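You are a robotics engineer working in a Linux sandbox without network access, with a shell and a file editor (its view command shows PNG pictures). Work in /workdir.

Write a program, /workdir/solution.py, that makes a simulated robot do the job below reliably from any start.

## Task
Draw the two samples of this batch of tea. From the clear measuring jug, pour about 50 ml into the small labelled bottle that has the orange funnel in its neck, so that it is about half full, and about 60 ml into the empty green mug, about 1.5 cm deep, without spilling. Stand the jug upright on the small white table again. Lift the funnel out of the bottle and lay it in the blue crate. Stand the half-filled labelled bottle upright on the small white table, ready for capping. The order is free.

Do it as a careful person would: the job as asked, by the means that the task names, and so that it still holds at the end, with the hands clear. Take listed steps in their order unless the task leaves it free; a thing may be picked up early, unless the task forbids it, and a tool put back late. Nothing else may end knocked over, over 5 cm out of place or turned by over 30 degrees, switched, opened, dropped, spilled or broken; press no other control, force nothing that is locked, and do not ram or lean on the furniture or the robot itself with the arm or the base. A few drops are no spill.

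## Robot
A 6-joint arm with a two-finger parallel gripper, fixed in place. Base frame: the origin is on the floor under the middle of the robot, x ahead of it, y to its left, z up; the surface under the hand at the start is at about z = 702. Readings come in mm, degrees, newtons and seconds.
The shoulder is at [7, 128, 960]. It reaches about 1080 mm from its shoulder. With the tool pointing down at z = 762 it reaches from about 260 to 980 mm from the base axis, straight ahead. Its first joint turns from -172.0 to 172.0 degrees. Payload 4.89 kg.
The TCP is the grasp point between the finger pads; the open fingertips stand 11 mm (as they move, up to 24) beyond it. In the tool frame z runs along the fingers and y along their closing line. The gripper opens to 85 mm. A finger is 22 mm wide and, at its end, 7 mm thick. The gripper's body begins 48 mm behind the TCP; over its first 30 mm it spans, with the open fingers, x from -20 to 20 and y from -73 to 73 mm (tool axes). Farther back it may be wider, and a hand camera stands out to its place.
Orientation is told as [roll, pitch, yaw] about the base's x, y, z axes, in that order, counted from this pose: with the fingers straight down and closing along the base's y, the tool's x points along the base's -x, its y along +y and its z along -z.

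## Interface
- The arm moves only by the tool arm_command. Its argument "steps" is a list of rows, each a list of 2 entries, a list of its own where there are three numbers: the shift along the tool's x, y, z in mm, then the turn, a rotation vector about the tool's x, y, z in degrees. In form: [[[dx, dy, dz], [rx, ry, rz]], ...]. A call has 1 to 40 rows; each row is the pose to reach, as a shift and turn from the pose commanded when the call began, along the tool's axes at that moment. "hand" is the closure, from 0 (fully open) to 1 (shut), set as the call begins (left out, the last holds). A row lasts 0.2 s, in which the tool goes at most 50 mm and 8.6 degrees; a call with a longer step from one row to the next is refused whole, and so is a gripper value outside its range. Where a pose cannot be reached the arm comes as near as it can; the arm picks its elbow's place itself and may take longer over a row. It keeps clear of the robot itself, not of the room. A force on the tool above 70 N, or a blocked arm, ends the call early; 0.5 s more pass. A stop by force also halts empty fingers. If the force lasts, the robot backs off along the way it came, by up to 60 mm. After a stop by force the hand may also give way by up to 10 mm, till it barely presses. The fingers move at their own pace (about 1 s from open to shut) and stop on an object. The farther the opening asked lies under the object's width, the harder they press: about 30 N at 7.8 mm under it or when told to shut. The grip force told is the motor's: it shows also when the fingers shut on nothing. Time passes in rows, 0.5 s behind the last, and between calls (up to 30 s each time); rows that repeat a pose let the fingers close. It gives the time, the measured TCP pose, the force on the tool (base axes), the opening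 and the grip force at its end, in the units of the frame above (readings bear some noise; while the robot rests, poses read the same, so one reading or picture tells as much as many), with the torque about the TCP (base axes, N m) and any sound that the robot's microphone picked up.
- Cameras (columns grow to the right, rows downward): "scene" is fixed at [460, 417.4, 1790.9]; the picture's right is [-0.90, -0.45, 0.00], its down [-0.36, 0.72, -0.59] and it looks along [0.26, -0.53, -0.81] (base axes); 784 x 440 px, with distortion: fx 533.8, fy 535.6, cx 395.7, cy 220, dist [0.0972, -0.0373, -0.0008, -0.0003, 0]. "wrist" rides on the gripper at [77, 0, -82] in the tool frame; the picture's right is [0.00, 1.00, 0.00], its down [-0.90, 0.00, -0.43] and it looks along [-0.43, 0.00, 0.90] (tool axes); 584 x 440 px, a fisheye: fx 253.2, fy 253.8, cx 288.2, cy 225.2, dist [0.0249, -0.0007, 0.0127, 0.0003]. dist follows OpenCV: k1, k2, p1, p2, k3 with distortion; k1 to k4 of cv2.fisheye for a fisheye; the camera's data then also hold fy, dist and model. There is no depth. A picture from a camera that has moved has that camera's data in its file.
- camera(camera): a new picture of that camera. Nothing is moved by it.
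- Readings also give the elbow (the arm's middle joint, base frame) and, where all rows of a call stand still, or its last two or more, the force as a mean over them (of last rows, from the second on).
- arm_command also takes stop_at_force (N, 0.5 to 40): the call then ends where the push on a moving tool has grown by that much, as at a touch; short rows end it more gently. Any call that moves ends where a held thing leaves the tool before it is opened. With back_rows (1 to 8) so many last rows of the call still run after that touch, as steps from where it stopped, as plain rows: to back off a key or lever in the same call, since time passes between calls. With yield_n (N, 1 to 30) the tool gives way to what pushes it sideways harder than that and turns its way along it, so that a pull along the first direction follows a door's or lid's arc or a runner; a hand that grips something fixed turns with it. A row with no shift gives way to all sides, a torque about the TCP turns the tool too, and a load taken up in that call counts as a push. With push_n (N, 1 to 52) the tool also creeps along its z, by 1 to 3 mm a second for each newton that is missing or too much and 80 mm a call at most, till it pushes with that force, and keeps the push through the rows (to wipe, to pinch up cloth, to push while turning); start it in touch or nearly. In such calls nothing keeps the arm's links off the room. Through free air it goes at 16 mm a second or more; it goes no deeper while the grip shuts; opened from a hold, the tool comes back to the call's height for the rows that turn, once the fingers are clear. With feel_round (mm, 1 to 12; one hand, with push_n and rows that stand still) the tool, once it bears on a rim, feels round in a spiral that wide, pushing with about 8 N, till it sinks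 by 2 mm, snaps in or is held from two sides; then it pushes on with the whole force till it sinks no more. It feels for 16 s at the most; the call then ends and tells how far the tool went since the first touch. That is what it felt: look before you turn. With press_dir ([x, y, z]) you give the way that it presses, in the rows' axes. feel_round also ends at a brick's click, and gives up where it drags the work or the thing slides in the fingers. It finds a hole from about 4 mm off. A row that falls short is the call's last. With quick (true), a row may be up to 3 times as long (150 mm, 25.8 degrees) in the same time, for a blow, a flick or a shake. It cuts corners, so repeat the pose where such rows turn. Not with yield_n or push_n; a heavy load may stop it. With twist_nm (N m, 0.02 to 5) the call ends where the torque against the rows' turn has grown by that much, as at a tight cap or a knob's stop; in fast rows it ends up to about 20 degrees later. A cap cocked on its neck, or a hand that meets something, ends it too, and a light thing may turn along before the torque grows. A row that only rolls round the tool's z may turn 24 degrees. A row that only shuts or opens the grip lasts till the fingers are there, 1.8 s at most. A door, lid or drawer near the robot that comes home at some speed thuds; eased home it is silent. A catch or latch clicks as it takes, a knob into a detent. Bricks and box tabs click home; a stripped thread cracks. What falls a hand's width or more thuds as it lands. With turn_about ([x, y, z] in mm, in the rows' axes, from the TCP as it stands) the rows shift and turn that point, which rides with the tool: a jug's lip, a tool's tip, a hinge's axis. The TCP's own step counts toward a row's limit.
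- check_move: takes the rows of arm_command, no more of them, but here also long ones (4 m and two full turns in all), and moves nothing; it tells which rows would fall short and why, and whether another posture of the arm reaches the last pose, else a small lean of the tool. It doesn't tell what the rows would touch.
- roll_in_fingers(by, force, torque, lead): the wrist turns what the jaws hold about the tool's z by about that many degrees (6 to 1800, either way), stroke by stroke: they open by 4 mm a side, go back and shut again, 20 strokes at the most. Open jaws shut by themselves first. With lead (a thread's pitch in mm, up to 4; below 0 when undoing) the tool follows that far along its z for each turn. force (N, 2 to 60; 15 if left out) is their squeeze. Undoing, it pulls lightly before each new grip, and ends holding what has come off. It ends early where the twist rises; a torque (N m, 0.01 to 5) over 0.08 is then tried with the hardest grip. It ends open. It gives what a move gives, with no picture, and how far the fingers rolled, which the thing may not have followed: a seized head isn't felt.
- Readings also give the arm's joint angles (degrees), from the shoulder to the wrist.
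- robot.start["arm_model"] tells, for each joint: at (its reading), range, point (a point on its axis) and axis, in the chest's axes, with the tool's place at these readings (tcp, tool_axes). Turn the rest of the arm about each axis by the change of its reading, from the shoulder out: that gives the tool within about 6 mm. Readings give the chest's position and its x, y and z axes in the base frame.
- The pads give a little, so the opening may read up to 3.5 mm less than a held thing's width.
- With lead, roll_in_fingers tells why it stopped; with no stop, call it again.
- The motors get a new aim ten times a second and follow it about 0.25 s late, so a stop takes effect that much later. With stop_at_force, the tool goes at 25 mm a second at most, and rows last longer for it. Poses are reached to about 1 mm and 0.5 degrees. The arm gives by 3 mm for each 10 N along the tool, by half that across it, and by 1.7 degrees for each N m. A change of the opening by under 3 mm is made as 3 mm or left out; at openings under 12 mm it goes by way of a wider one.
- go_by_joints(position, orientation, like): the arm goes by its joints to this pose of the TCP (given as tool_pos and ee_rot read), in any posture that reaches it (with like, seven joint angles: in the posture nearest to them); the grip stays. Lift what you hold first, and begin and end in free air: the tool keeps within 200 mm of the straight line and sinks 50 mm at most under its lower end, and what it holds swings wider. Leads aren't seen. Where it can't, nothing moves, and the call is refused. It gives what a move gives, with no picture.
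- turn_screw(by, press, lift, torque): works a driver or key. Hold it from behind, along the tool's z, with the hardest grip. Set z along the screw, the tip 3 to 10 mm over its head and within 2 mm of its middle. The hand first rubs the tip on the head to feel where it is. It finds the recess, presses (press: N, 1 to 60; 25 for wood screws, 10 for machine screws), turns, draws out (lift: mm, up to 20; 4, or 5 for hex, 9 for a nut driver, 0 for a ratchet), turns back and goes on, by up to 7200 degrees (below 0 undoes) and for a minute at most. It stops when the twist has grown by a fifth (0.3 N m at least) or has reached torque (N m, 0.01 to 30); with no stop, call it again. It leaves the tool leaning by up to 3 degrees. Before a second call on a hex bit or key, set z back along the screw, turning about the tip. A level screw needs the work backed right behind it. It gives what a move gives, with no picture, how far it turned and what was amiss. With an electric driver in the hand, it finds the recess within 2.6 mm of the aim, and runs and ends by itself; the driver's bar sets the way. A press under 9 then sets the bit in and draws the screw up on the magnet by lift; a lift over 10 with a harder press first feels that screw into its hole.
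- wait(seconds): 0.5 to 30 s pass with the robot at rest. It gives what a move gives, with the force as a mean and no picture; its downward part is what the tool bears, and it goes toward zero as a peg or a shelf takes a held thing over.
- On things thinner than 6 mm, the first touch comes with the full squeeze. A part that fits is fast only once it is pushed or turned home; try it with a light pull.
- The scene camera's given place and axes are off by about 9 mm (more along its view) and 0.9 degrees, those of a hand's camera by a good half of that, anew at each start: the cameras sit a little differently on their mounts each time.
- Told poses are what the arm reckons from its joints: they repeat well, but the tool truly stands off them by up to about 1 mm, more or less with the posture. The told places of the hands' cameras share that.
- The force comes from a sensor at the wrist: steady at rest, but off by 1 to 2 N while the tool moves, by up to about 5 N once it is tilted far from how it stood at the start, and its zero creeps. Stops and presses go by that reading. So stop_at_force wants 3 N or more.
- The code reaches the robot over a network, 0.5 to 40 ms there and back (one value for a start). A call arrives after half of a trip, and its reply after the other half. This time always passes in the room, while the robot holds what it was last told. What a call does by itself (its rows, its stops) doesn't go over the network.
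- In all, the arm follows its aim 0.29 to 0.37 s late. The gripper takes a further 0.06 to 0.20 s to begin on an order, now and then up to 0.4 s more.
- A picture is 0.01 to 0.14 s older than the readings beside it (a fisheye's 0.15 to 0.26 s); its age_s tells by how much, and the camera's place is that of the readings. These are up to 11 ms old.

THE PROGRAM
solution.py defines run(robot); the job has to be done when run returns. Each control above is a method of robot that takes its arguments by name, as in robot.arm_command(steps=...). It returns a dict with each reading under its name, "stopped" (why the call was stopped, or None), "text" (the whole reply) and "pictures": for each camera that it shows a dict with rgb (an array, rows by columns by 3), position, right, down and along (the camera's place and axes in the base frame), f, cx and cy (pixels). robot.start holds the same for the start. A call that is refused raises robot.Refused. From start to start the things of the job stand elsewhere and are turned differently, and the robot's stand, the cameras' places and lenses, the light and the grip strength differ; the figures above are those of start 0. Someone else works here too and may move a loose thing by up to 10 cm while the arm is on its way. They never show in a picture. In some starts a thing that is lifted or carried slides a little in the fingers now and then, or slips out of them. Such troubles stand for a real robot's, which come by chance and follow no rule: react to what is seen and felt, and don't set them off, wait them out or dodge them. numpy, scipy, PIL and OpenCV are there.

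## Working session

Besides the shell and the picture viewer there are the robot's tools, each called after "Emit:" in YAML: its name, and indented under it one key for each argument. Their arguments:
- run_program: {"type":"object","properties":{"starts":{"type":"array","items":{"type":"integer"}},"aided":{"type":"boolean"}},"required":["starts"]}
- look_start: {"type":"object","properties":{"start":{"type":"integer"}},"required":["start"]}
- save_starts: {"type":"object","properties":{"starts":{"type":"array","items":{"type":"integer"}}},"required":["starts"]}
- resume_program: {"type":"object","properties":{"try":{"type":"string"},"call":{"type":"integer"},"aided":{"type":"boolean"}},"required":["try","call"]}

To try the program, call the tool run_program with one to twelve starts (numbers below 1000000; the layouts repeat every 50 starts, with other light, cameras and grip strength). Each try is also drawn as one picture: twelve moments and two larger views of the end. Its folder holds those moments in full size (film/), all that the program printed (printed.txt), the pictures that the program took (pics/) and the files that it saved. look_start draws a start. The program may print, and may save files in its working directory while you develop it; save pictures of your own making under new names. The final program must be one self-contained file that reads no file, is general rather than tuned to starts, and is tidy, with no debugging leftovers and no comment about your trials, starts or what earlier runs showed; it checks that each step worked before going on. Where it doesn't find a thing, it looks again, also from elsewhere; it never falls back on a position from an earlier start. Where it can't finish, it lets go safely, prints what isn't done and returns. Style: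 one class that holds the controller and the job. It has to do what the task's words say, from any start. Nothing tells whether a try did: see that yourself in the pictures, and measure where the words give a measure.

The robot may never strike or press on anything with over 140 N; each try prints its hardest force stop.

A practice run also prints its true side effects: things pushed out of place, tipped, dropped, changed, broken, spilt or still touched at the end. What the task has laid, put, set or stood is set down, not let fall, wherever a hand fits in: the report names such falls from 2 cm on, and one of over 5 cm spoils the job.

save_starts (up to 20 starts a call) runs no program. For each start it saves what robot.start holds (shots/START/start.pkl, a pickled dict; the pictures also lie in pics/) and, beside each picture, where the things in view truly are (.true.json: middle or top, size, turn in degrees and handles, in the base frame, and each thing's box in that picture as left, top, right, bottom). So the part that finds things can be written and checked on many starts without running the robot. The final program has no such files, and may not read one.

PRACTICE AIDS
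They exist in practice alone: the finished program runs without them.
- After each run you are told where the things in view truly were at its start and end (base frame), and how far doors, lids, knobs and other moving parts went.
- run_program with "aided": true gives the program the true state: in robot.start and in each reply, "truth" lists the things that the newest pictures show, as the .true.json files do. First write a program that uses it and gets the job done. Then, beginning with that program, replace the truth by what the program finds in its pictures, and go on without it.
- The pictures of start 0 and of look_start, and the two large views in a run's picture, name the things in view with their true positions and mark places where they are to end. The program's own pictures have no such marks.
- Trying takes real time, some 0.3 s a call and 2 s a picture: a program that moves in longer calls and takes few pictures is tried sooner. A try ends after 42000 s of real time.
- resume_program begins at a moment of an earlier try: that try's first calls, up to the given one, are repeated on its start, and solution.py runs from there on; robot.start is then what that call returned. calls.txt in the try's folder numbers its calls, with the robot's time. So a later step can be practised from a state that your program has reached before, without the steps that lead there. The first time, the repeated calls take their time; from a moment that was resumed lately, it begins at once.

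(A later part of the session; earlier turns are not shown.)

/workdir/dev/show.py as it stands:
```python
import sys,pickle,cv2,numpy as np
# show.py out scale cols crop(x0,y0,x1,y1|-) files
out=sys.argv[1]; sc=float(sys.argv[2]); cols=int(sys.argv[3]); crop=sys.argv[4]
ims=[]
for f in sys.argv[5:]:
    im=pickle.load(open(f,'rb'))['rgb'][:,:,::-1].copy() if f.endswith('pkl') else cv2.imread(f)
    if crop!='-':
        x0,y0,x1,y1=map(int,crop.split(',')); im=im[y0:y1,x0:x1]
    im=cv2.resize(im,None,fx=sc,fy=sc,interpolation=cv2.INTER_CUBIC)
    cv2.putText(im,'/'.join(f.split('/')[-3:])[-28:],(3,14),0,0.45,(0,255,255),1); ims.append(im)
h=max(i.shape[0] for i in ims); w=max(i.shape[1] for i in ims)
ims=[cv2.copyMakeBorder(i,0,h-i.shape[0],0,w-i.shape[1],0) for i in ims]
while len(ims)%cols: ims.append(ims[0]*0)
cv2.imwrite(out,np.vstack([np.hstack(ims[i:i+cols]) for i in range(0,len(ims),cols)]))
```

Emit:
run_program:
  starts: [11633,11944,9734,10013,11319,11738]
  aided: false

```text
start 11633: the program ran to its end; ended at 206 s after 136 calls; force stops 0; side effects: jug is still touched; picture: runs/052_start11633/film.png
truly, at the start (base frame, mm): measuring jug middle [907.0, 131.0, 1009.0], turned 10.0 degrees; labelled sample bottle middle [570.0, -50.0, 756.0], turned -90.0 degrees; tasting mug middle [282.0, 93.0, 749.0], turned 159.0 degrees; white lap table top [965.0, -50.0, 949.0], turned -90.0 degrees; small orange funnel middle [570.0, -50.0, 815.0], turned -90.0 degrees; crate top [365.0, -384.0, 714.0], turned -96.0 degrees
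truly, at the end (base frame, mm): measuring jug middle [408.0, 248.0, 941.0], turned 144.0 degrees; labelled sample bottle middle [570.0, -50.0, 756.0], turned -90.0 degrees; tasting mug middle [282.0, 93.0, 749.0], turned 159.0 degrees; white lap table top [965.0, -50.0, 949.0], turned -90.0 degrees; small orange funnel middle [570.0, -50.0, 815.0], turned -89.0 degrees; crate top [365.0, -384.0, 714.0], turned -96.0 degrees; barrel plug middle [344.0, 368.0, 707.0], turned -65.0 degrees; black phone middle [531.0, 456.0, 706.0], turned -64.0 degrees; blue bottle cap middle [256.0, 524.0, 862.0], turned -70.0 degrees; water bottle middle [256.0, 524.0, 783.0], turned -70.0 degrees
LAW mug True 369.2 62 12.58 59.5 slid 0.1
LAW funnel True 308.6 52 10.14 50.8 slid -0.0
LAW mug True 257.8 8 5.17 20.6 slid 0.1
LAW mug True 237.1 25 7.02 31.1 slid 0.2
LAW mug True 204.7 52 9.95 51.5 slid 0.2

start 11944: the program ran to its end; ended at 204 s after 141 calls; force stops 0; side effects: jug is still touched; picture: runs/052_start11944/film.png
truly, at the start (base frame, mm): measuring jug middle [907.0, 181.0, 1009.0], turned 10.0 degrees; labelled sample bottle middle [570.0, 0.0, 756.0], turned -90.0 degrees; tasting mug middle [529.0, 156.0, 749.0], turned -120.0 degrees; white lap table top [965.0, 0.0, 949.0], turned -90.0 degrees; small orange funnel middle [570.0, 0.0, 815.0], turned -90.0 degrees; crate top [498.0, -292.0, 714.0], turned 120.0 degrees
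truly, at the end (base frame, mm): measuring jug middle [374.0, 278.0, 942.0], turned 59.0 degrees; labelled sample bottle middle [570.0, 0.0, 756.0], turned -90.0 degrees; tasting mug middle [529.0, 156.0, 749.0], turned -120.0 degrees; white lap table top [965.0, 0.0, 949.0], turned -90.0 degrees; small orange funnel middle [570.0, 0.0, 815.0], turned -89.0 degrees; crate top [498.0, -292.0, 714.0], turned 120.0 degrees; blue bottle cap middle [256.0, 574.0, 862.0], turned -70.0 degrees; water bottle middle [256.0, 574.0, 783.0], turned -70.0 degrees; thin adaptor lead middle [242.0, 574.0, 704.0]
LAW mug True 368.6 62 12.56 56.9 slid -0.1
LAW funnel True 312.5 52 10.23 50.2 slid 0.2
LAW mug True 263.3 8 5.17 17.4 slid 0.1
LAW mug True 246.0 25 7.02 30.3 slid -0.0
LAW mug True 215.5 52 9.95 51.7 slid 0.1

start 9734: the program ran to its end; ended at 205 s after 128 calls; force stops 0; side effects: jug is still touched; picture: runs/052_start9734/film.png
truly, at the start (base frame, mm): measuring jug middle [907.0, 181.0, 1009.0], turned 10.0 degrees; labelled sample bottle middle [570.0, 0.0, 756.0], turned -90.0 degrees; tasting mug middle [620.0, 147.0, 749.0], turned -141.0 degrees; white lap table top [965.0, 0.0, 949.0], turned -90.0 degrees; small orange funnel middle [570.0, 0.0, 815.0], turned -90.0 degrees; crate top [408.0, -340.0, 714.0], turned -53.0 degrees
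truly, at the end (base frame, mm): measuring jug middle [475.0, 269.0, 941.0], turned 57.0 degrees; labelled sample bottle middle [570.0, 0.0, 756.0], turned -90.0 degrees; tasting mug middle [620.0, 147.0, 749.0], turned -141.0 degrees; white lap table top [965.0, 0.0, 949.0], turned -90.0 degrees; small orange funnel middle [570.0, 0.0, 815.0], turned -90.0 degrees; crate top [408.0, -340.0, 714.0], turned -53.0 degrees; barrel plug middle [343.0, 418.0, 707.0], turned -65.0 degrees; black phone middle [531.0, 506.0, 706.0], turned -63.0 degrees; blue bottle cap middle [255.0, 574.0, 862.0], turned -70.0 degrees; water bottle middle [255.0, 574.0, 783.0], turned -70.0 degrees
truly, parts that move: left table leg turns from 0 (shut) to 99 (open) degrees: -0 at the start, -0 to -0 on the way, -0 at the end
LAW mug True 369.0 62 12.57 56.4 slid -0.2
LAW funnel True 311.9 52 10.22 47.8 slid -0.0
LAW mug True 264.3 35 8.1 34.8 slid -0.2
LAW mug True 229.4 10 5.39 19.2 slid -0.2
LAW mug True 210.6 20 6.47 26.4 slid 0.1

start 10013: the program ran to its end; ended at 210 s after 140 calls; force stops 0; side effects: jug is still touched; picture: runs/052_start10013/film.png
truly, at the start (base frame, mm): measuring jug middle [907.0, 81.0, 1009.0], turned 10.0 degrees; labelled sample bottle middle [570.0, -100.0, 756.0], turned -90.0 degrees; tasting mug middle [382.0, 0.0, 749.0], turned 85.0 degrees; white lap table top [965.0, -100.0, 949.0], turned -90.0 degrees; small orange funnel middle [570.0, -100.0, 815.0], turned -90.0 degrees; crate top [374.0, -508.0, 714.0], turned 74.0 degrees
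truly, at the end (base frame, mm): measuring jug middle [572.0, -51.0, 943.0], turned 78.0 degrees; labelled sample bottle middle [570.0, -100.0, 756.0], turned -90.0 degrees; tasting mug middle [382.0, 0.0, 749.0], turned 85.0 degrees; white lap table top [965.0, -100.0, 949.0], turned -90.0 degrees; small orange funnel middle [570.0, -100.0, 815.0], turned -90.0 degrees; crate top [374.0, -508.0, 714.0], turned 74.0 degrees; open tea bottle middle [890.0, -105.0, 1003.0], turned 50.0 degrees; open tea bottle middle [892.0, -5.0, 1003.0], turned -20.0 degrees; white screw cap middle [927.0, -220.0, 956.0], turned 120.0 degrees; white screw cap middle [942.0, -186.0, 956.0], turned -90.0 degrees; white screw cap middle [927.0, -259.0, 956.0], turned -30.0 degrees; white lap table middle [956.0, -101.0, 932.0], turned -90.0 degrees; open tea bottle middle [974.0, -8.0, 1003.0], turned -90.0 degrees
LAW mug True 369.1 62 12.57 55.6 slid -0.1
LAW funnel True 314.0 52 10.26 52.0 slid -0.1
LAW mug True 261.7 35 8.1 36.2 slid -0.2
LAW mug True 225.6 10 5.39 20.1 slid -0.3
LAW mug True 205.7 20 6.47 30.5 slid -0.1

start 11319: the program ran to its end; ended at 46 s after 34 calls; force stops 0; side effects: jug tipped; spilled 121 ml or g; jug is still touched; something was spilt; picture: runs/052_start11319/film.png
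truly, at the start (base frame, mm): measuring jug middle [907.0, 131.0, 1009.0], turned 10.0 degrees; labelled sample bottle middle [570.0, -50.0, 756.0], turned -90.0 degrees; tasting mug middle [327.0, 112.0, 749.0], turned -50.0 degrees; white lap table top [965.0, -50.0, 949.0], turned -90.0 degrees; small orange funnel middle [570.0, -50.0, 815.0], turned -90.0 degrees; crate top [362.0, -390.0, 714.0], turned -74.0 degrees
truly, at the end (base frame, mm): measuring jug middle [650.0, 86.0, 990.0], turned 10.0 degrees; labelled sample bottle middle [570.0, -50.0, 756.0], turned -90.0 degrees; tasting mug middle [327.0, 112.0, 749.0], turned -50.0 degrees; white lap table top [965.0, -50.0, 949.0], turned -90.0 degrees; small orange funnel middle [570.0, -50.0, 815.0], turned -90.0 degrees; crate top [362.0, -390.0, 714.0], turned -74.0 degrees; open tea bottle middle [892.0, 45.0, 1003.0], turned -20.0 degrees; open tea bottle middle [890.0, -55.0, 1003.0], turned 50.0 degrees; open tea bottle middle [974.0, 42.0, 1003.0], turned -90.0 degrees; white lap table middle [956.0, -51.0, 932.0], turned -90.0 degrees; white screw cap middle [1025.0, 76.0, 1053.0], turned -90.0 degrees; white screw cap middle [942.0, -136.0, 956.0], turned -90.0 degrees; white screw cap middle [1026.0, 22.0, 1053.0], turned -43.0 degrees; small tea bottle middle [1025.0, 76.0, 1003.0], turned -90.0 degrees; small tea bottle middle [1026.0, 22.0, 1003.0], turned -43.0 degrees; white screw cap middle [927.0, -170.0, 956.0], turned 120.0 degrees
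stopped the jug has slid in the fingers

start 11738: the program ran to its end; ended at 192 s after 124 calls; force stops 0; side effects: jug is still touched; picture: runs/052_start11738/film.png
truly, at the start (base frame, mm): measuring jug middle [907.0, 131.0, 1009.0], turned 10.0 degrees; labelled sample bottle middle [570.0, -50.0, 756.0], turned -90.0 degrees; tasting mug middle [703.0, 144.0, 749.0], turned 112.0 degrees; white lap table top [965.0, -50.0, 949.0], turned -90.0 degrees; small orange funnel middle [570.0, -50.0, 815.0], turned -90.0 degrees; crate top [528.0, -395.0, 714.0], turned -112.0 degrees
truly, at the end (base frame, mm): measuring jug middle [519.0, 85.0, 943.0], turned 105.0 degrees; labelled sample bottle middle [570.0, -50.0, 756.0], turned -90.0 degrees; tasting mug middle [703.0, 144.0, 749.0], turned 112.0 degrees; white lap table top [965.0, -50.0, 949.0], turned -90.0 degrees; small orange funnel middle [570.0, -50.0, 815.0], turned -91.0 degrees; crate top [528.0, -395.0, 714.0], turned -112.0 degrees; open tea bottle middle [892.0, 45.0, 1003.0], turned -20.0 degrees; open tea bottle middle [890.0, -55.0, 1003.0], turned 50.0 degrees; white lap table middle [956.0, -51.0, 932.0], turned -90.0 degrees; open tea bottle middle [974.0, 42.0, 1003.0], turned -90.0 degrees; white screw cap middle [942.0, -136.0, 956.0], turned -90.0 degrees; white screw cap middle [927.0, -170.0, 956.0], turned 120.0 degrees
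truly, parts that move: left table leg turns from 0 (shut) to 99 (open) degrees: -0 at the start, -0 to -0 on the way, -0 at the end; phone side button slides from 0 (shut) to 1 (open) mm: -0 at the start, -0 to -0 on the way, -0 at the end
LAW mug True 369.2 62 12.58 56.2 slid 0.1
LAW funnel True 311.7 52 10.21 47.8 slid -0.0
LAW mug True 263.9 15 5.93 21.2 slid 0.3
LAW mug True 242.9 62 11.04 58.4 slid 0.0
LAW mug True 183.8 8 5.17 18.4 slid 0.3
```

```bash
cd /workdir; cat runs/052_start11319/log.txt | cut -c1-150; tail -12 runs/052_start11319/calls.txt | tr '\n' ';'; echo; grep -E " jug |tea find_jug" runs/052_start11633/log.txt runs/052_start11944/log.txt | cut -c1-120; cd dev; python3 show.py /tmp/a.png 0.8 3 - $(ls ../runs/052_start11319/pics/*wrist.png | tail -3) $(ls ../runs/052_start11319/film/* | grep -i scene | tail -3); ls ../runs/052_start11319/film | head -30
```

```text
14.1 survey [ 7.2  3.2 -8.7 -0.5 -0.2 -0.4] 702.0 [315.8 126.3] [570.4 -50.4] [ 365. -385.] 105.0
23.9   tea find_jug [ 922.8  131.6 1027.1]
26.4   tea find_jug [ 922.4  132.  1026.8]
26.4 jug [922.4 132.  949. ] 9.8
28.6   tea take_jug [ 922.2  131.6 1026.7]
37.3 take jug 22.4 27.1
46.5   held [ -2.    0.5 -78. ] [ 0.2 51.6 -0.1] None
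23 28.6 s wait;24 28.6 s camera;25 31.0 s arm_command;26 33.3 s arm_command;27 35.4 s arm_command;28 37.3 s arm_command;29 39.6 s arm_command;30 40.6 s wait;31 40.6 s camera;32 45.4 s arm_command;33 46.5 s wait;34 46.5 s camera;
runs/052_start11633/log.txt:22.8   tea find_jug [ 921.4  134.1 1027.6]
runs/052_start11633/log.txt:25.2   tea find_jug [ 921.9  134.2 1027.4]
runs/052_start11633/log.txt:27.6   tea find_jug [ 921.8  133.9 1027.1]
runs/052_start11633/log.txt:30.4   tea find_jug [ 921.2  134.8 1027.5]
runs/052_start11633/log.txt:32.9   tea find_jug [ 921.6  134.2 1026.9]
runs/052_start11633/log.txt:35.3   tea find_jug [ 921.5  134.6 1027.6]
runs/052_start11633/log.txt:35.3 jug [921.5 134.6 949. ] 9.5
runs/052_start11633/log.txt:45.8 take jug 22.4 28.5
runs/052_start11944/log.txt:22.9   tea find_jug [ 922.3  182.4 1027.5]
runs/052_start11944/log.txt:25.4   tea find_jug [ 922.3  182.6 1026.9]
runs/052_start11944/log.txt:27.9   tea find_jug [ 922.8  182.  1026.9]
runs/052_start11944/log.txt:30.8   tea find_jug [ 922.1  183.2 1027.3]
runs/052_start11944/log.txt:33.2   tea find_jug [ 922.4  182.1 1026.8]
runs/052_start11944/log.txt:35.7   tea find_jug [ 922.3  182.8 1027.3]
runs/052_start11944/log.txt:35.7 jug [922.3 182.8 949. ] 10.2
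runs/052_start11944/log.txt:46.2 take jug 22.4 42.3
00_0s.png
01_5s.png
02_5s.png
03_13s.png
04_20s.png
05_25s.png
06_25s.png
07_31s.png
08_37s.png
09_45s.png
10_45s.png
11_46s.png
```

View /workdir/runs/052_start11319/film.png

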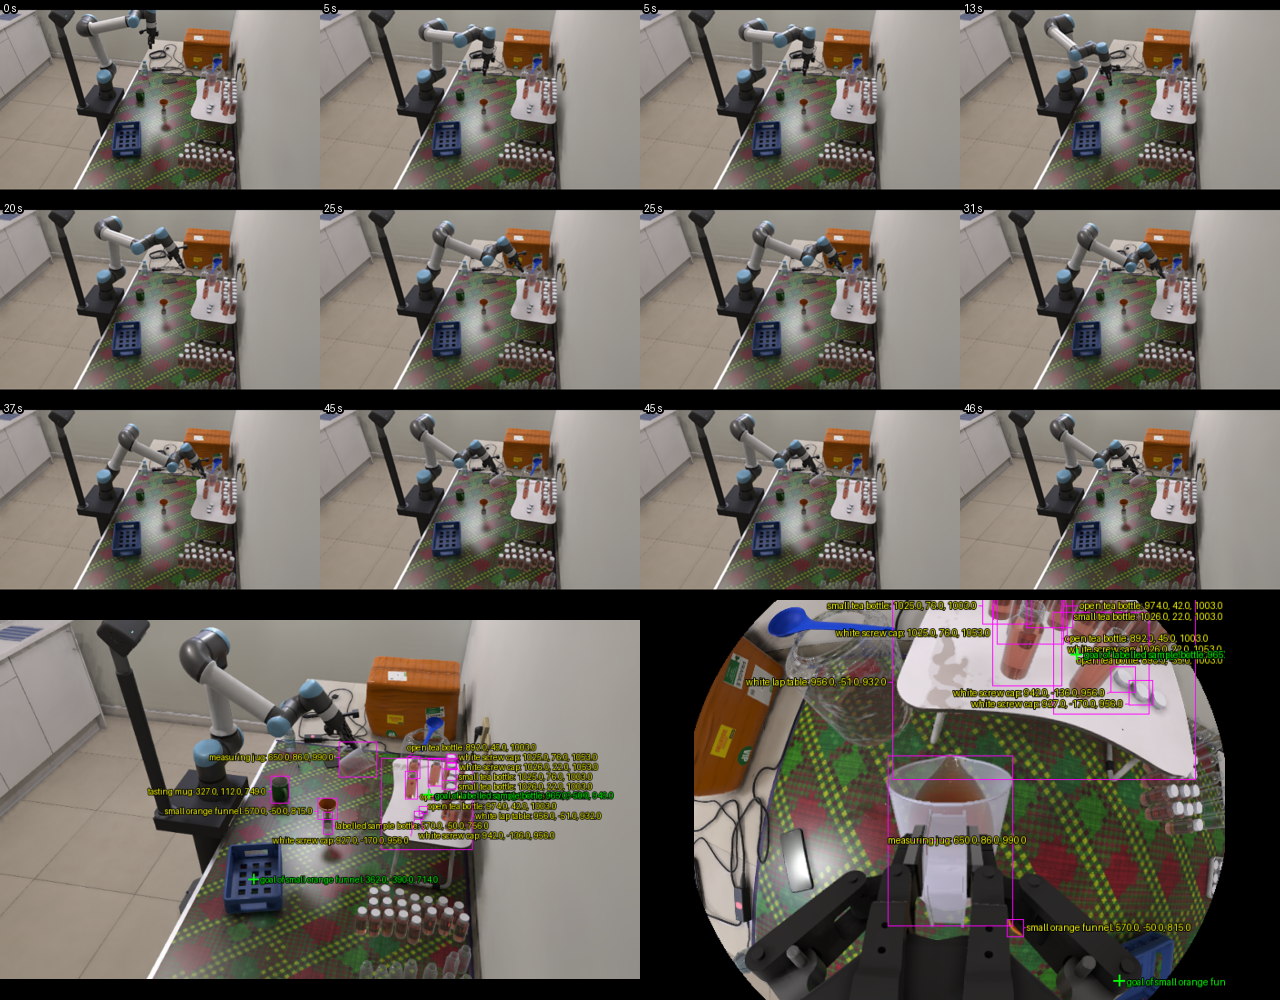

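```bash
cd /workdir && cat dev/build.sh && cat src/a_head.py && wc -l src/*.py && ls dev | head -80
```

```text
#!/bin/bash
# builds solution.py from src, with optional dev files appended
cd /workdir; cat src/a_head.py src/b_find.py src/c_job.py "$@" > solution.py; python3 -c "import ast;ast.parse(open('solution.py').read())"; date
"""Draws two samples of tea from a measuring jug, clears the funnel away and stands the bottle ready for capping.

Lengths are in mm, angles in degrees, volumes in ml. A pose is a pair (position, axes) in the base frame.
"""
import re
from types import SimpleNamespace

import cv2
import numpy as np
from scipy.ndimage import map_coordinates
from scipy.optimize import least_squares
from scipy.spatial.transform import Rotation

UP = np.array([0.0, 0.0, 1.0])
HEADINGS = np.arange(0.0, 360.0, 0.5)
TOOL_DOWN = np.diag([-1.0, 1.0, -1.0])
CAMERA = np.array([77.0, 0.0, -82.0])                  # the wrist camera in the tool frame
FIRST_JOINT, WRIST_OFFSET, WRIST_LENGTH = np.array([60.0, 0.0, 0.0]), 133.0, 242.0

# Sizes of the things; heights count from a thing's own foot, profiles are (radius, height).
BENCH_Z = 702.0
TABLE_HEIGHT = 247.0                                   # the small white table
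JUG_HEIGHT, JUG_RIM, JUG_LIP = 120.0, 49.0, 56.0
JUG_BORE, JUG_TAPER, JUG_FLOOR = 37.0, 0.078, 2.0
JUG_FRONT = np.array([(56, 120), (46.5, 95), (38.5, 0), (-38.5, 0)], float)
JUG_HANDLE = np.array([(57, 111), (63, 111), (69, 111), (75, 110), (80, 107), (83, 104), (85, 101), (87, 97),
                       (88, 93), (88, 89)], float)
JUG_GRIP = np.array([-63.0, 0.0, 97.0])                # the TCP's place on the handle
MUG_PROFILE = np.array([(39, 95), (62, 85), (71, 77), (77, 62)], float)
FUNNEL_PROFILE = np.array([(39.5, 151)], float)        # as it sits in the bottle
FUNNEL_RIM, FUNNEL_LENGTH, FUNNEL_LYING = 37.5, 74.0, 66.0
FUNNEL_SHAPE = np.array([(5, 0), (8, 32), (37.5, 70), (38.5, 74)])
BOTTLE_PROFILE = np.array([(19.5, 2), (19.5, 21), (19.5, 40), (19.5, 59), (19.5, 80), (11.5, 108)])
CRATE_HEIGHT, CRATE_FLOOR, CRATE_WALL, CRATE_HALF = 85.0, 12.0, 19.0, np.array([135.0, 100.0])


# ---------------------------------------------------------------- geometry

def turn(vector):
    return Rotation.from_rotvec(np.asarray(vector, float), degrees=True).as_matrix()


def turn_between(a, b):
    """Rotation vector, in the axes a, that takes a to b."""
    return Rotation.from_matrix(a.T @ b).as_rotvec(degrees=True)


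def way(heading):
    a = np.radians(heading)
    return np.stack([np.cos(a), np.sin(a), np.zeros_like(a)], -1)


def bearing(vector):
    return float(np.degrees(np.arctan2(vector[1], vector[0])))


def wrap(angle):
    return (angle + 180.0) % 360.0 - 180.0


def at_height(point, z):
    return np.array([point[0], point[1], z], float)


def apart(a, b):
    return float(np.hypot(a[0] - b[0], a[1] - b[1]))


def circle(radius, first=0.0, last=360.0, count=72):
    return radius * way(np.linspace(first, last, count, endpoint=False))


def tool_axes(heading, lean):
    """Tool with its camera side toward the heading and its fingers leaning that way from straight down."""
    return turn([0, 0, heading]) @ turn([0, -lean, 0]) @ np.diag([1.0, -1.0, -1.0])


def jug_axes(heading, tilt=0.0):
    """Jug with its spout (its x) toward the heading, tipped forward."""
    return turn([0, 0, heading]) @ turn([0, tilt, 0])


def camera_pose(position, heading, lean):
    """The tool's pose that puts the wrist camera there."""
    axes = tool_axes(heading, lean)
    return np.asarray(position, float) - axes @ CAMERA, axes


def drawn_back(pose, distance):
    return pose[0] - pose[1][:, 2] * distance, pose[1]


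def raised(pose, height):
    return pose[0] + UP * height, pose[1]


def arm_heading(position):
    """Heading of the arm's plane at this place. The last joint cannot turn the camera side through it."""
    return bearing(position - FIRST_JOINT) - np.degrees(np.arcsin(min(WRIST_OFFSET / apart(position, FIRST_JOINT), 1)))


def tool_heading(pose):
    """Heading of the tool's camera side, counted so that a turn between two such headings suits the last joint."""
    dead = arm_heading(pose[0])
    return dead + (bearing(pose[1][:, 1]) + 90 - dead) % 360


def between(start, goal, shares):
    """Poses on the straight way from start to goal."""
    first, last = tool_heading(start), tool_heading(goal)
    rest = turn([0, 0, -first]) @ start[1]
    bend = turn_between(rest, turn([0, 0, -last]) @ goal[1])
    return [(start[0] + (goal[0] - start[0]) * s, turn([0, 0, first + (last - first) * s]) @ rest @ turn(bend * s))
            for s in shares]


def eased(rows):
    """Shares of a move that starts and ends gently and whose longest step is 1 / rows."""
    count = int(np.ceil(rows))
    slope = min(count, 4)
    steps = np.convolve(np.ones(count), np.ones(slope))
    return np.cumsum(steps) / steps.sum()


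def line(start, goal, speed, spin):
    """The rows of an eased, straight move whose steps keep to that shift and turn."""
    quarters = between(start, goal, np.linspace(0, 1, 5))
    angle = sum(np.linalg.norm(turn_between(a[1], b[1])) for a, b in zip(quarters, quarters[1:]))
    return between(start, goal, eased(max(np.linalg.norm(goal[0] - start[0]) / speed, angle / spin, 1)))


def closure(opening):
    return float(np.clip(1 - opening / 85.0, 0, 1))


def level_volume(depth):
    def cube(z):
        return (JUG_BORE + JUG_TAPER * z) ** 3
    return np.pi * (cube(depth) - cube(JUG_FLOOR)) / (3 * JUG_TAPER) / 1000


def level_depth(volume):
    depths = np.arange(JUG_FLOOR, JUG_HEIGHT)
    return np.interp(volume, level_volume(depths), depths)


def brim_tilt(volume):
    """Tilt at which that much tea just reaches the lip."""
    tilts = np.arange(5.0, 89.0, 0.5)
    z = np.arange(JUG_FLOOR + 0.25, JUG_HEIGHT, 0.5)
    r = JUG_BORE + JUG_TAPER * z
    c = np.clip(((z - JUG_HEIGHT) / np.tan(np.radians(tilts))[:, None] + JUG_LIP - 1) / r, -1, 1)
    held = (r * r * (np.arccos(c) - c * np.sqrt(1 - c * c))).sum(1) * 0.5 / 1000
    return float(np.interp(-volume, -held, tilts))


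def pour_tilt(volume, amount):
    """Tilt at which a brisk pour gives that amount: 9.2 ml a degree past the brim, later from a full jug."""
    return brim_tilt(volume) + 4.3 + amount / 9.2 + max(volume - 300, 0) / 45


def lip_height(profile, tilt, back, margin=4.0):
    """Lowest height of the lip, so far back from a vessel's middle, at which the tipped jug clears that vessel."""
    outline = np.vstack([np.linspace(a, b, 40) for a, b in zip(JUG_FRONT, JUG_FRONT[1:])]) - JUG_FRONT[0]
    x, _, z = (np.insert(outline, 1, 0, axis=1) @ jug_axes(0, tilt).T).T
    top = np.interp(back - x - margin, *profile.T, right=0.0)
    return float((top + margin - z).max())


# ---------------------------------------------------------------- pictures

def make_view(picture, mount, opening=85.0):
    """A fisheye picture with its camera. mount corrects the told camera place; clear masks the lens's edge and hand."""
    u, _, v = np.linalg.svd(np.column_stack([picture["right"], picture["down"], picture["along"]]))
    axes = u @ v
    row, column = np.ogrid[:picture["rgb"].shape[0], :picture["rgb"].shape[1]]
    across, down = np.abs(column - picture["cx"]), row - picture["cy"]
    finger = across - 2.0 * opening / 2
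    hand = ((down > 25) & (finger > -22) & (finger < 55)) | ((down > 72) & (finger > -22)) | (down > 145)
    return SimpleNamespace(
        rgb=picture["rgb"], origin=np.asarray(picture["position"], float) + axes @ mount[:3],
        axes=axes @ turn(mount[3:6]), focal=np.array([picture["f"], picture["fy"]]),
        middle=np.array([picture["cx"], picture["cy"]]), dist=np.asarray(picture["dist"], float)[:4],
        clear=((np.hypot(across, down) < 275) & (row > 2) & ~hand).astype(np.uint8))


def project(view, points):
    q = (np.asarray(points, float) - view.origin) @ view.axes
    r = np.hypot(q[..., 0], q[..., 1]) + 1e-9
    t = np.arctan2(r, q[..., 2])
    k, s = view.dist, np.minimum(t, 1.3) ** 2
    t = t * (1 + s * (k[0] + s * (k[1] + s * (k[2] + s * k[3]))))
    return q[..., :2] * (t / r)[..., None] * view.focal + view.middle


def onto_height(view, pixels, z):
    """Where the rays through these pixels meet a level plane."""
    flat = (np.asarray(pixels, float).reshape(-1, 1, 2) - view.middle) / view.focal
    flat = cv2.fisheye.undistortPoints(flat, np.eye(3), view.dist).reshape(-1, 2)
    rays = np.column_stack([flat, np.ones(len(flat))]) @ view.axes.T
    return view.origin + rays * ((z - view.origin[2]) / rays[:, 2])[:, None]


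def in_sight(view, pixels):
    return map_coordinates(view.clear, [pixels[..., 1], pixels[..., 0]], order=0) > 0


def hide(view, points):
    """Masks what lies behind the convex body with these corners."""
    cv2.fillConvexPoly(view.clear, cv2.convexHull(project(view, points).round().astype(np.int32)), 0)


def plan_view(view, image, z, centre, half, step):
    """The image laid flat on a level plane: flat[row, column] shows grid[row, column] where seen[row, column]."""
    xs, ys = (np.arange(c - h, c + h, step) for c, h in zip(centre[:2], np.broadcast_to(half, 2)))
    grid = np.stack([*np.meshgrid(xs, ys), np.full((len(ys), len(xs)), z)], -1)
    pixels = project(view, grid).astype(np.float32)
    return cv2.remap(image, pixels[..., 0], pixels[..., 1], cv2.INTER_LINEAR), grid, in_sight(view, pixels)


def smooth(image, sigma=0.8):
    return cv2.GaussianBlur(image.astype(np.float32), (0, 0), sigma)


def sample(image, pixels):
    return map_coordinates(image, [pixels[..., 1], pixels[..., 0]], order=1, mode="nearest")


def ramp(value, low, high):
    return np.clip((value - low) / (high - low), 0, 1)


def colours(view):
    return np.moveaxis(smooth(view.rgb), 2, 0)


def paleness(view):
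    return smooth(view.rgb.min(2), 0.7)


def lightness(view):
    return np.log(paleness(view) + 15)


def whiteness(view):
    low, high = paleness(view), smooth(view.rgb.max(2), 0.7)
    return low / (high + 10) + 0.5 * np.log(low + 15)


def warmth(view):
    r, _, b = colours(view)
    return r - b


def orangeness(view):
    r, g, b = colours(view)
    hue = (g - b) / np.maximum(r - b, 1)
    return ramp((r - b) / (r + 10), 0.35, 0.6) * ramp(hue, 0.08, 0.2) * ramp(-hue, -0.8, -0.62) * ramp(r, 25, 50)


def blueness(view):
    r, g, b = colours(view)
    return ramp((b - r) / (b + 8), 0.28, 0.42) * ramp((b - g) / (b + 8), 0.12, 0.25)


def redness(view):
    r, g, _ = colours(view)
    return ramp((r - g) / (r + 10), 0.08, 0.3)


def tint(view):
    """The faint blue of clear plastic."""
    r, g, b = colours(view)
    blue = (b - (r + g) / 2) / (b + 20)
    return np.where(blue > 0.25, -0.1, blue).astype(np.float32)


def outward(pixels):
    """Unit normals of a convex curve."""
    along = np.gradient(pixels, axis=0)
    normals = np.column_stack([along[:, 1], -along[:, 0]]) / np.linalg.norm(along, axis=1)[:, None]
    return normals * np.sign(((pixels - pixels.mean(0)) * normals).sum())


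def nearest_edges(image, pixels, normals, reach):
    """The steepest fall of the image along each normal: its pixel and its strength."""
    offsets = np.arange(-reach - 1, reach + 1.01, 0.5)
    profile = sample(image, pixels[:, None] + normals[:, None] * offsets[None, :, None])
    fall = profile[:, :-3] - profile[:, 3:]
    i, rows = np.clip(fall.argmax(1), 1, fall.shape[1] - 2), np.arange(len(fall))
    a, b, c = fall[rows, i - 1], fall[rows, i], fall[rows, i + 1]
    shift = offsets[i] + 0.75 + 0.5 * np.clip(0.5 * (a - c) / np.minimum(a - 2 * b + c, -1e-6), -1, 1)
    return pixels + normals * shift[:, None], b


def fit_curve(view, image, curve, guess, reaches, stiffness=0.0, usable=None):
    """Moves curve(x) onto the edge where the image falls outward. Gives x and the share of the seen curve that fits."""
    x = guess = np.asarray(guess, float)
    share = 0.0
    for reach in reaches:
        pixels = project(view, curve(x))
        normals = outward(pixels)
        edges, strength = nearest_edges(image, pixels, normals, reach)
        seen = in_sight(view, pixels) if usable is None else usable(curve(x))
        if seen.sum() < 12:
            return x, 0.0
        weight = seen * np.sqrt(np.clip(strength / max(np.percentile(strength[seen], 60), 8.0), 0, 1))

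        def miss(y):
            return ((project(view, curve(y)) - edges) * normals).sum(1)

        x = least_squares(lambda y: np.r_[miss(y) * weight, (y - guess) * stiffness], x,
                          loss="cauchy", f_scale=max(0.4, reach / 5), max_nfev=15).x
        share = float(((np.abs(miss(x)) < 0.7) & (weight > 0.45))[seen].mean())
    return x, share


def find_discs(view, image, z, radius, centre, half, count=1):
    """Level discs at height z that stand out of the image nearly all round, as (contrast, middle), best first."""
    step = 3.0
    flat, grid, seen = plan_view(view, image, z, centre, np.add(half, radius + 9), step)
    flat, seen = smooth(flat, 0.6), seen.astype(np.float32)

    def shifted(source, offset):
        move = np.array([[1, 0, -offset[0] / step], [0, 1, -offset[1] / step]])
        return cv2.warpAffine(source, move, source.shape[::-1])

    contrast = [(shifted(flat, d * (radius - 3)) - shifted(flat, d * (radius + 6))) * shifted(seen, d * (radius + 6))
                for d in circle(1.0, count=20)]
    score = np.sort(contrast, axis=0)[6] * 0.75 + np.clip(contrast, -0.5, 0.5).mean(0) * 0.25
    found = []
    for _ in range(count):
        row, column = np.unravel_index(score.argmax(), score.shape)
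        found.append((float(score[row, column]), grid[row, column]))
        cv2.circle(score, (int(column), int(row)), int(radius / step), 0, -1)
    return found


def cloth_matches(views, z, slack):
    """Pixels that show the same bit of the cloth's pattern, for each pair of views."""
    step, patch = 2.0, 22
    edge, flats = patch + slack, []
    for view in views:
        flat, grid, seen = plan_view(view, view.rgb, z, (500, -80), (400, 560), step)
        plain = plan_view(view, blueness(view) + orangeness(view), z, (500, -80), (400, 560), step)[0] > 0.7
        flats.append((smooth(flat, 0.7) - smooth(flat, 8), seen & (smooth(plain, 3) < 0.5)))
    for i, j in zip(*np.triu_indices(len(views), 1)):
        both = cv2.erode((flats[i][1] & flats[j][1]).astype(np.uint8), np.ones((2 * patch, 2 * patch)))
        pairs = []
        for r, c in np.argwhere(both[edge:-edge:24, edge:-edge:24]) * 24 + edge:
            score = cv2.matchTemplate(flats[j][0][r - edge:r + edge + 1, c - edge:c + edge + 1],
                                      flats[i][0][r - patch:r + patch + 1, c - patch:c + patch + 1],
                                      cv2.TM_CCOEFF_NORMED)
            _, best, _, (u, v) = cv2.minMaxLoc(score)
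            if best > 0.6 and min(u, v) > 0 and max(u, v) < 2 * slack:
                fine = [0.5 * (a - b) / (a - 2 * best + b - 1e-9)
                        for a, b in (score[v, [u - 1, u + 1]], score[[v - 1, v + 1], u])]
                pairs.append([grid[r, c], grid[r, c] + step * np.r_[np.add(fine, (u, v)) - slack, 0]])
        if pairs:
            yield i, j, project(views[i], np.array(pairs)[:, 0]), project(views[j], np.array(pairs)[:, 1])


def calibrate(pictures):
    """The wrist camera's true mount and the bench's height, from the cloth as several pictures show it."""
    x = np.zeros(7)
    for slack, scale in ((22, 1.5), (5, 0.6)):
        views = [make_view(p, x) for p in pictures]
        matches = list(cloth_matches(views, BENCH_Z + x[6], slack))
        if sum(len(m[2]) for m in matches) < 40:
            return None
        told = [make_view(p, np.zeros(6)) for p in pictures]

        def miss(y):
            for view, given in zip(views, told):
                view.origin, view.axes = given.origin + given.axes @ y[:3], given.axes @ turn(y[3:6])
            z = BENCH_Z + y[6]
            gaps = np.vstack([onto_height(views[i], a, z) - onto_height(views[j], b, z) for i, j, a, b in matches])
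            return np.r_[gaps[:, :2].ravel(), y * [0.1, 0.1, 0.1, 0.5, 0.5, 0.5, 10.0]]

        x = least_squares(miss, x, loss="soft_l1", f_scale=scale, x_scale=[5, 5, 5, 0.5, 0.5, 0.5, 1]).x
    return x[:6], BENCH_Z + x[6]
  381 src/a_head.py
  266 src/b_find.py
  827 src/c_job.py
 1474 total
at.py
build.sh
c_job_old.py
cam.py
dbg.py
e1.py
e2.py
e3.py
e4.py
e5.py
e6.py
e7.py
final_candidate.py
g1.py
g2.py
jug.py
kin.py
lib.py
mk.sh
mk_spout.py
mont.py
mounts.pkl
off.py
pour.py
rank.py
show.py
spout.pkl
spout2.pkl
src_038
src_039
src_044
src_046
src_051
src_051b
t1.py
t10.py
t11.py
t12.py
t2.py
t3.py
t4.py
t5.py
t6.py
t7.py
t8.py
t9.py
t_events.py
t_geo.py
t_held.py
t_loose.py
t_low.py
t_low2.py
t_low3.py
t_pinch.py
t_prepour.py
t_ring.py
t_room.py
t_seat.py
t_sp2.py
t_sp3.py
t_sp4.py
t_sp5.py
t_sp6.py
t_spot.py
t_spout.py
t_turn.py
t_wide.py
tab.py
vol.py
x_cal.py
x_fake.py
x_law.py
x_replay.py
x_res28.py
x_res5021.py
x_second.py
x_slip.py
x_swing.py
```

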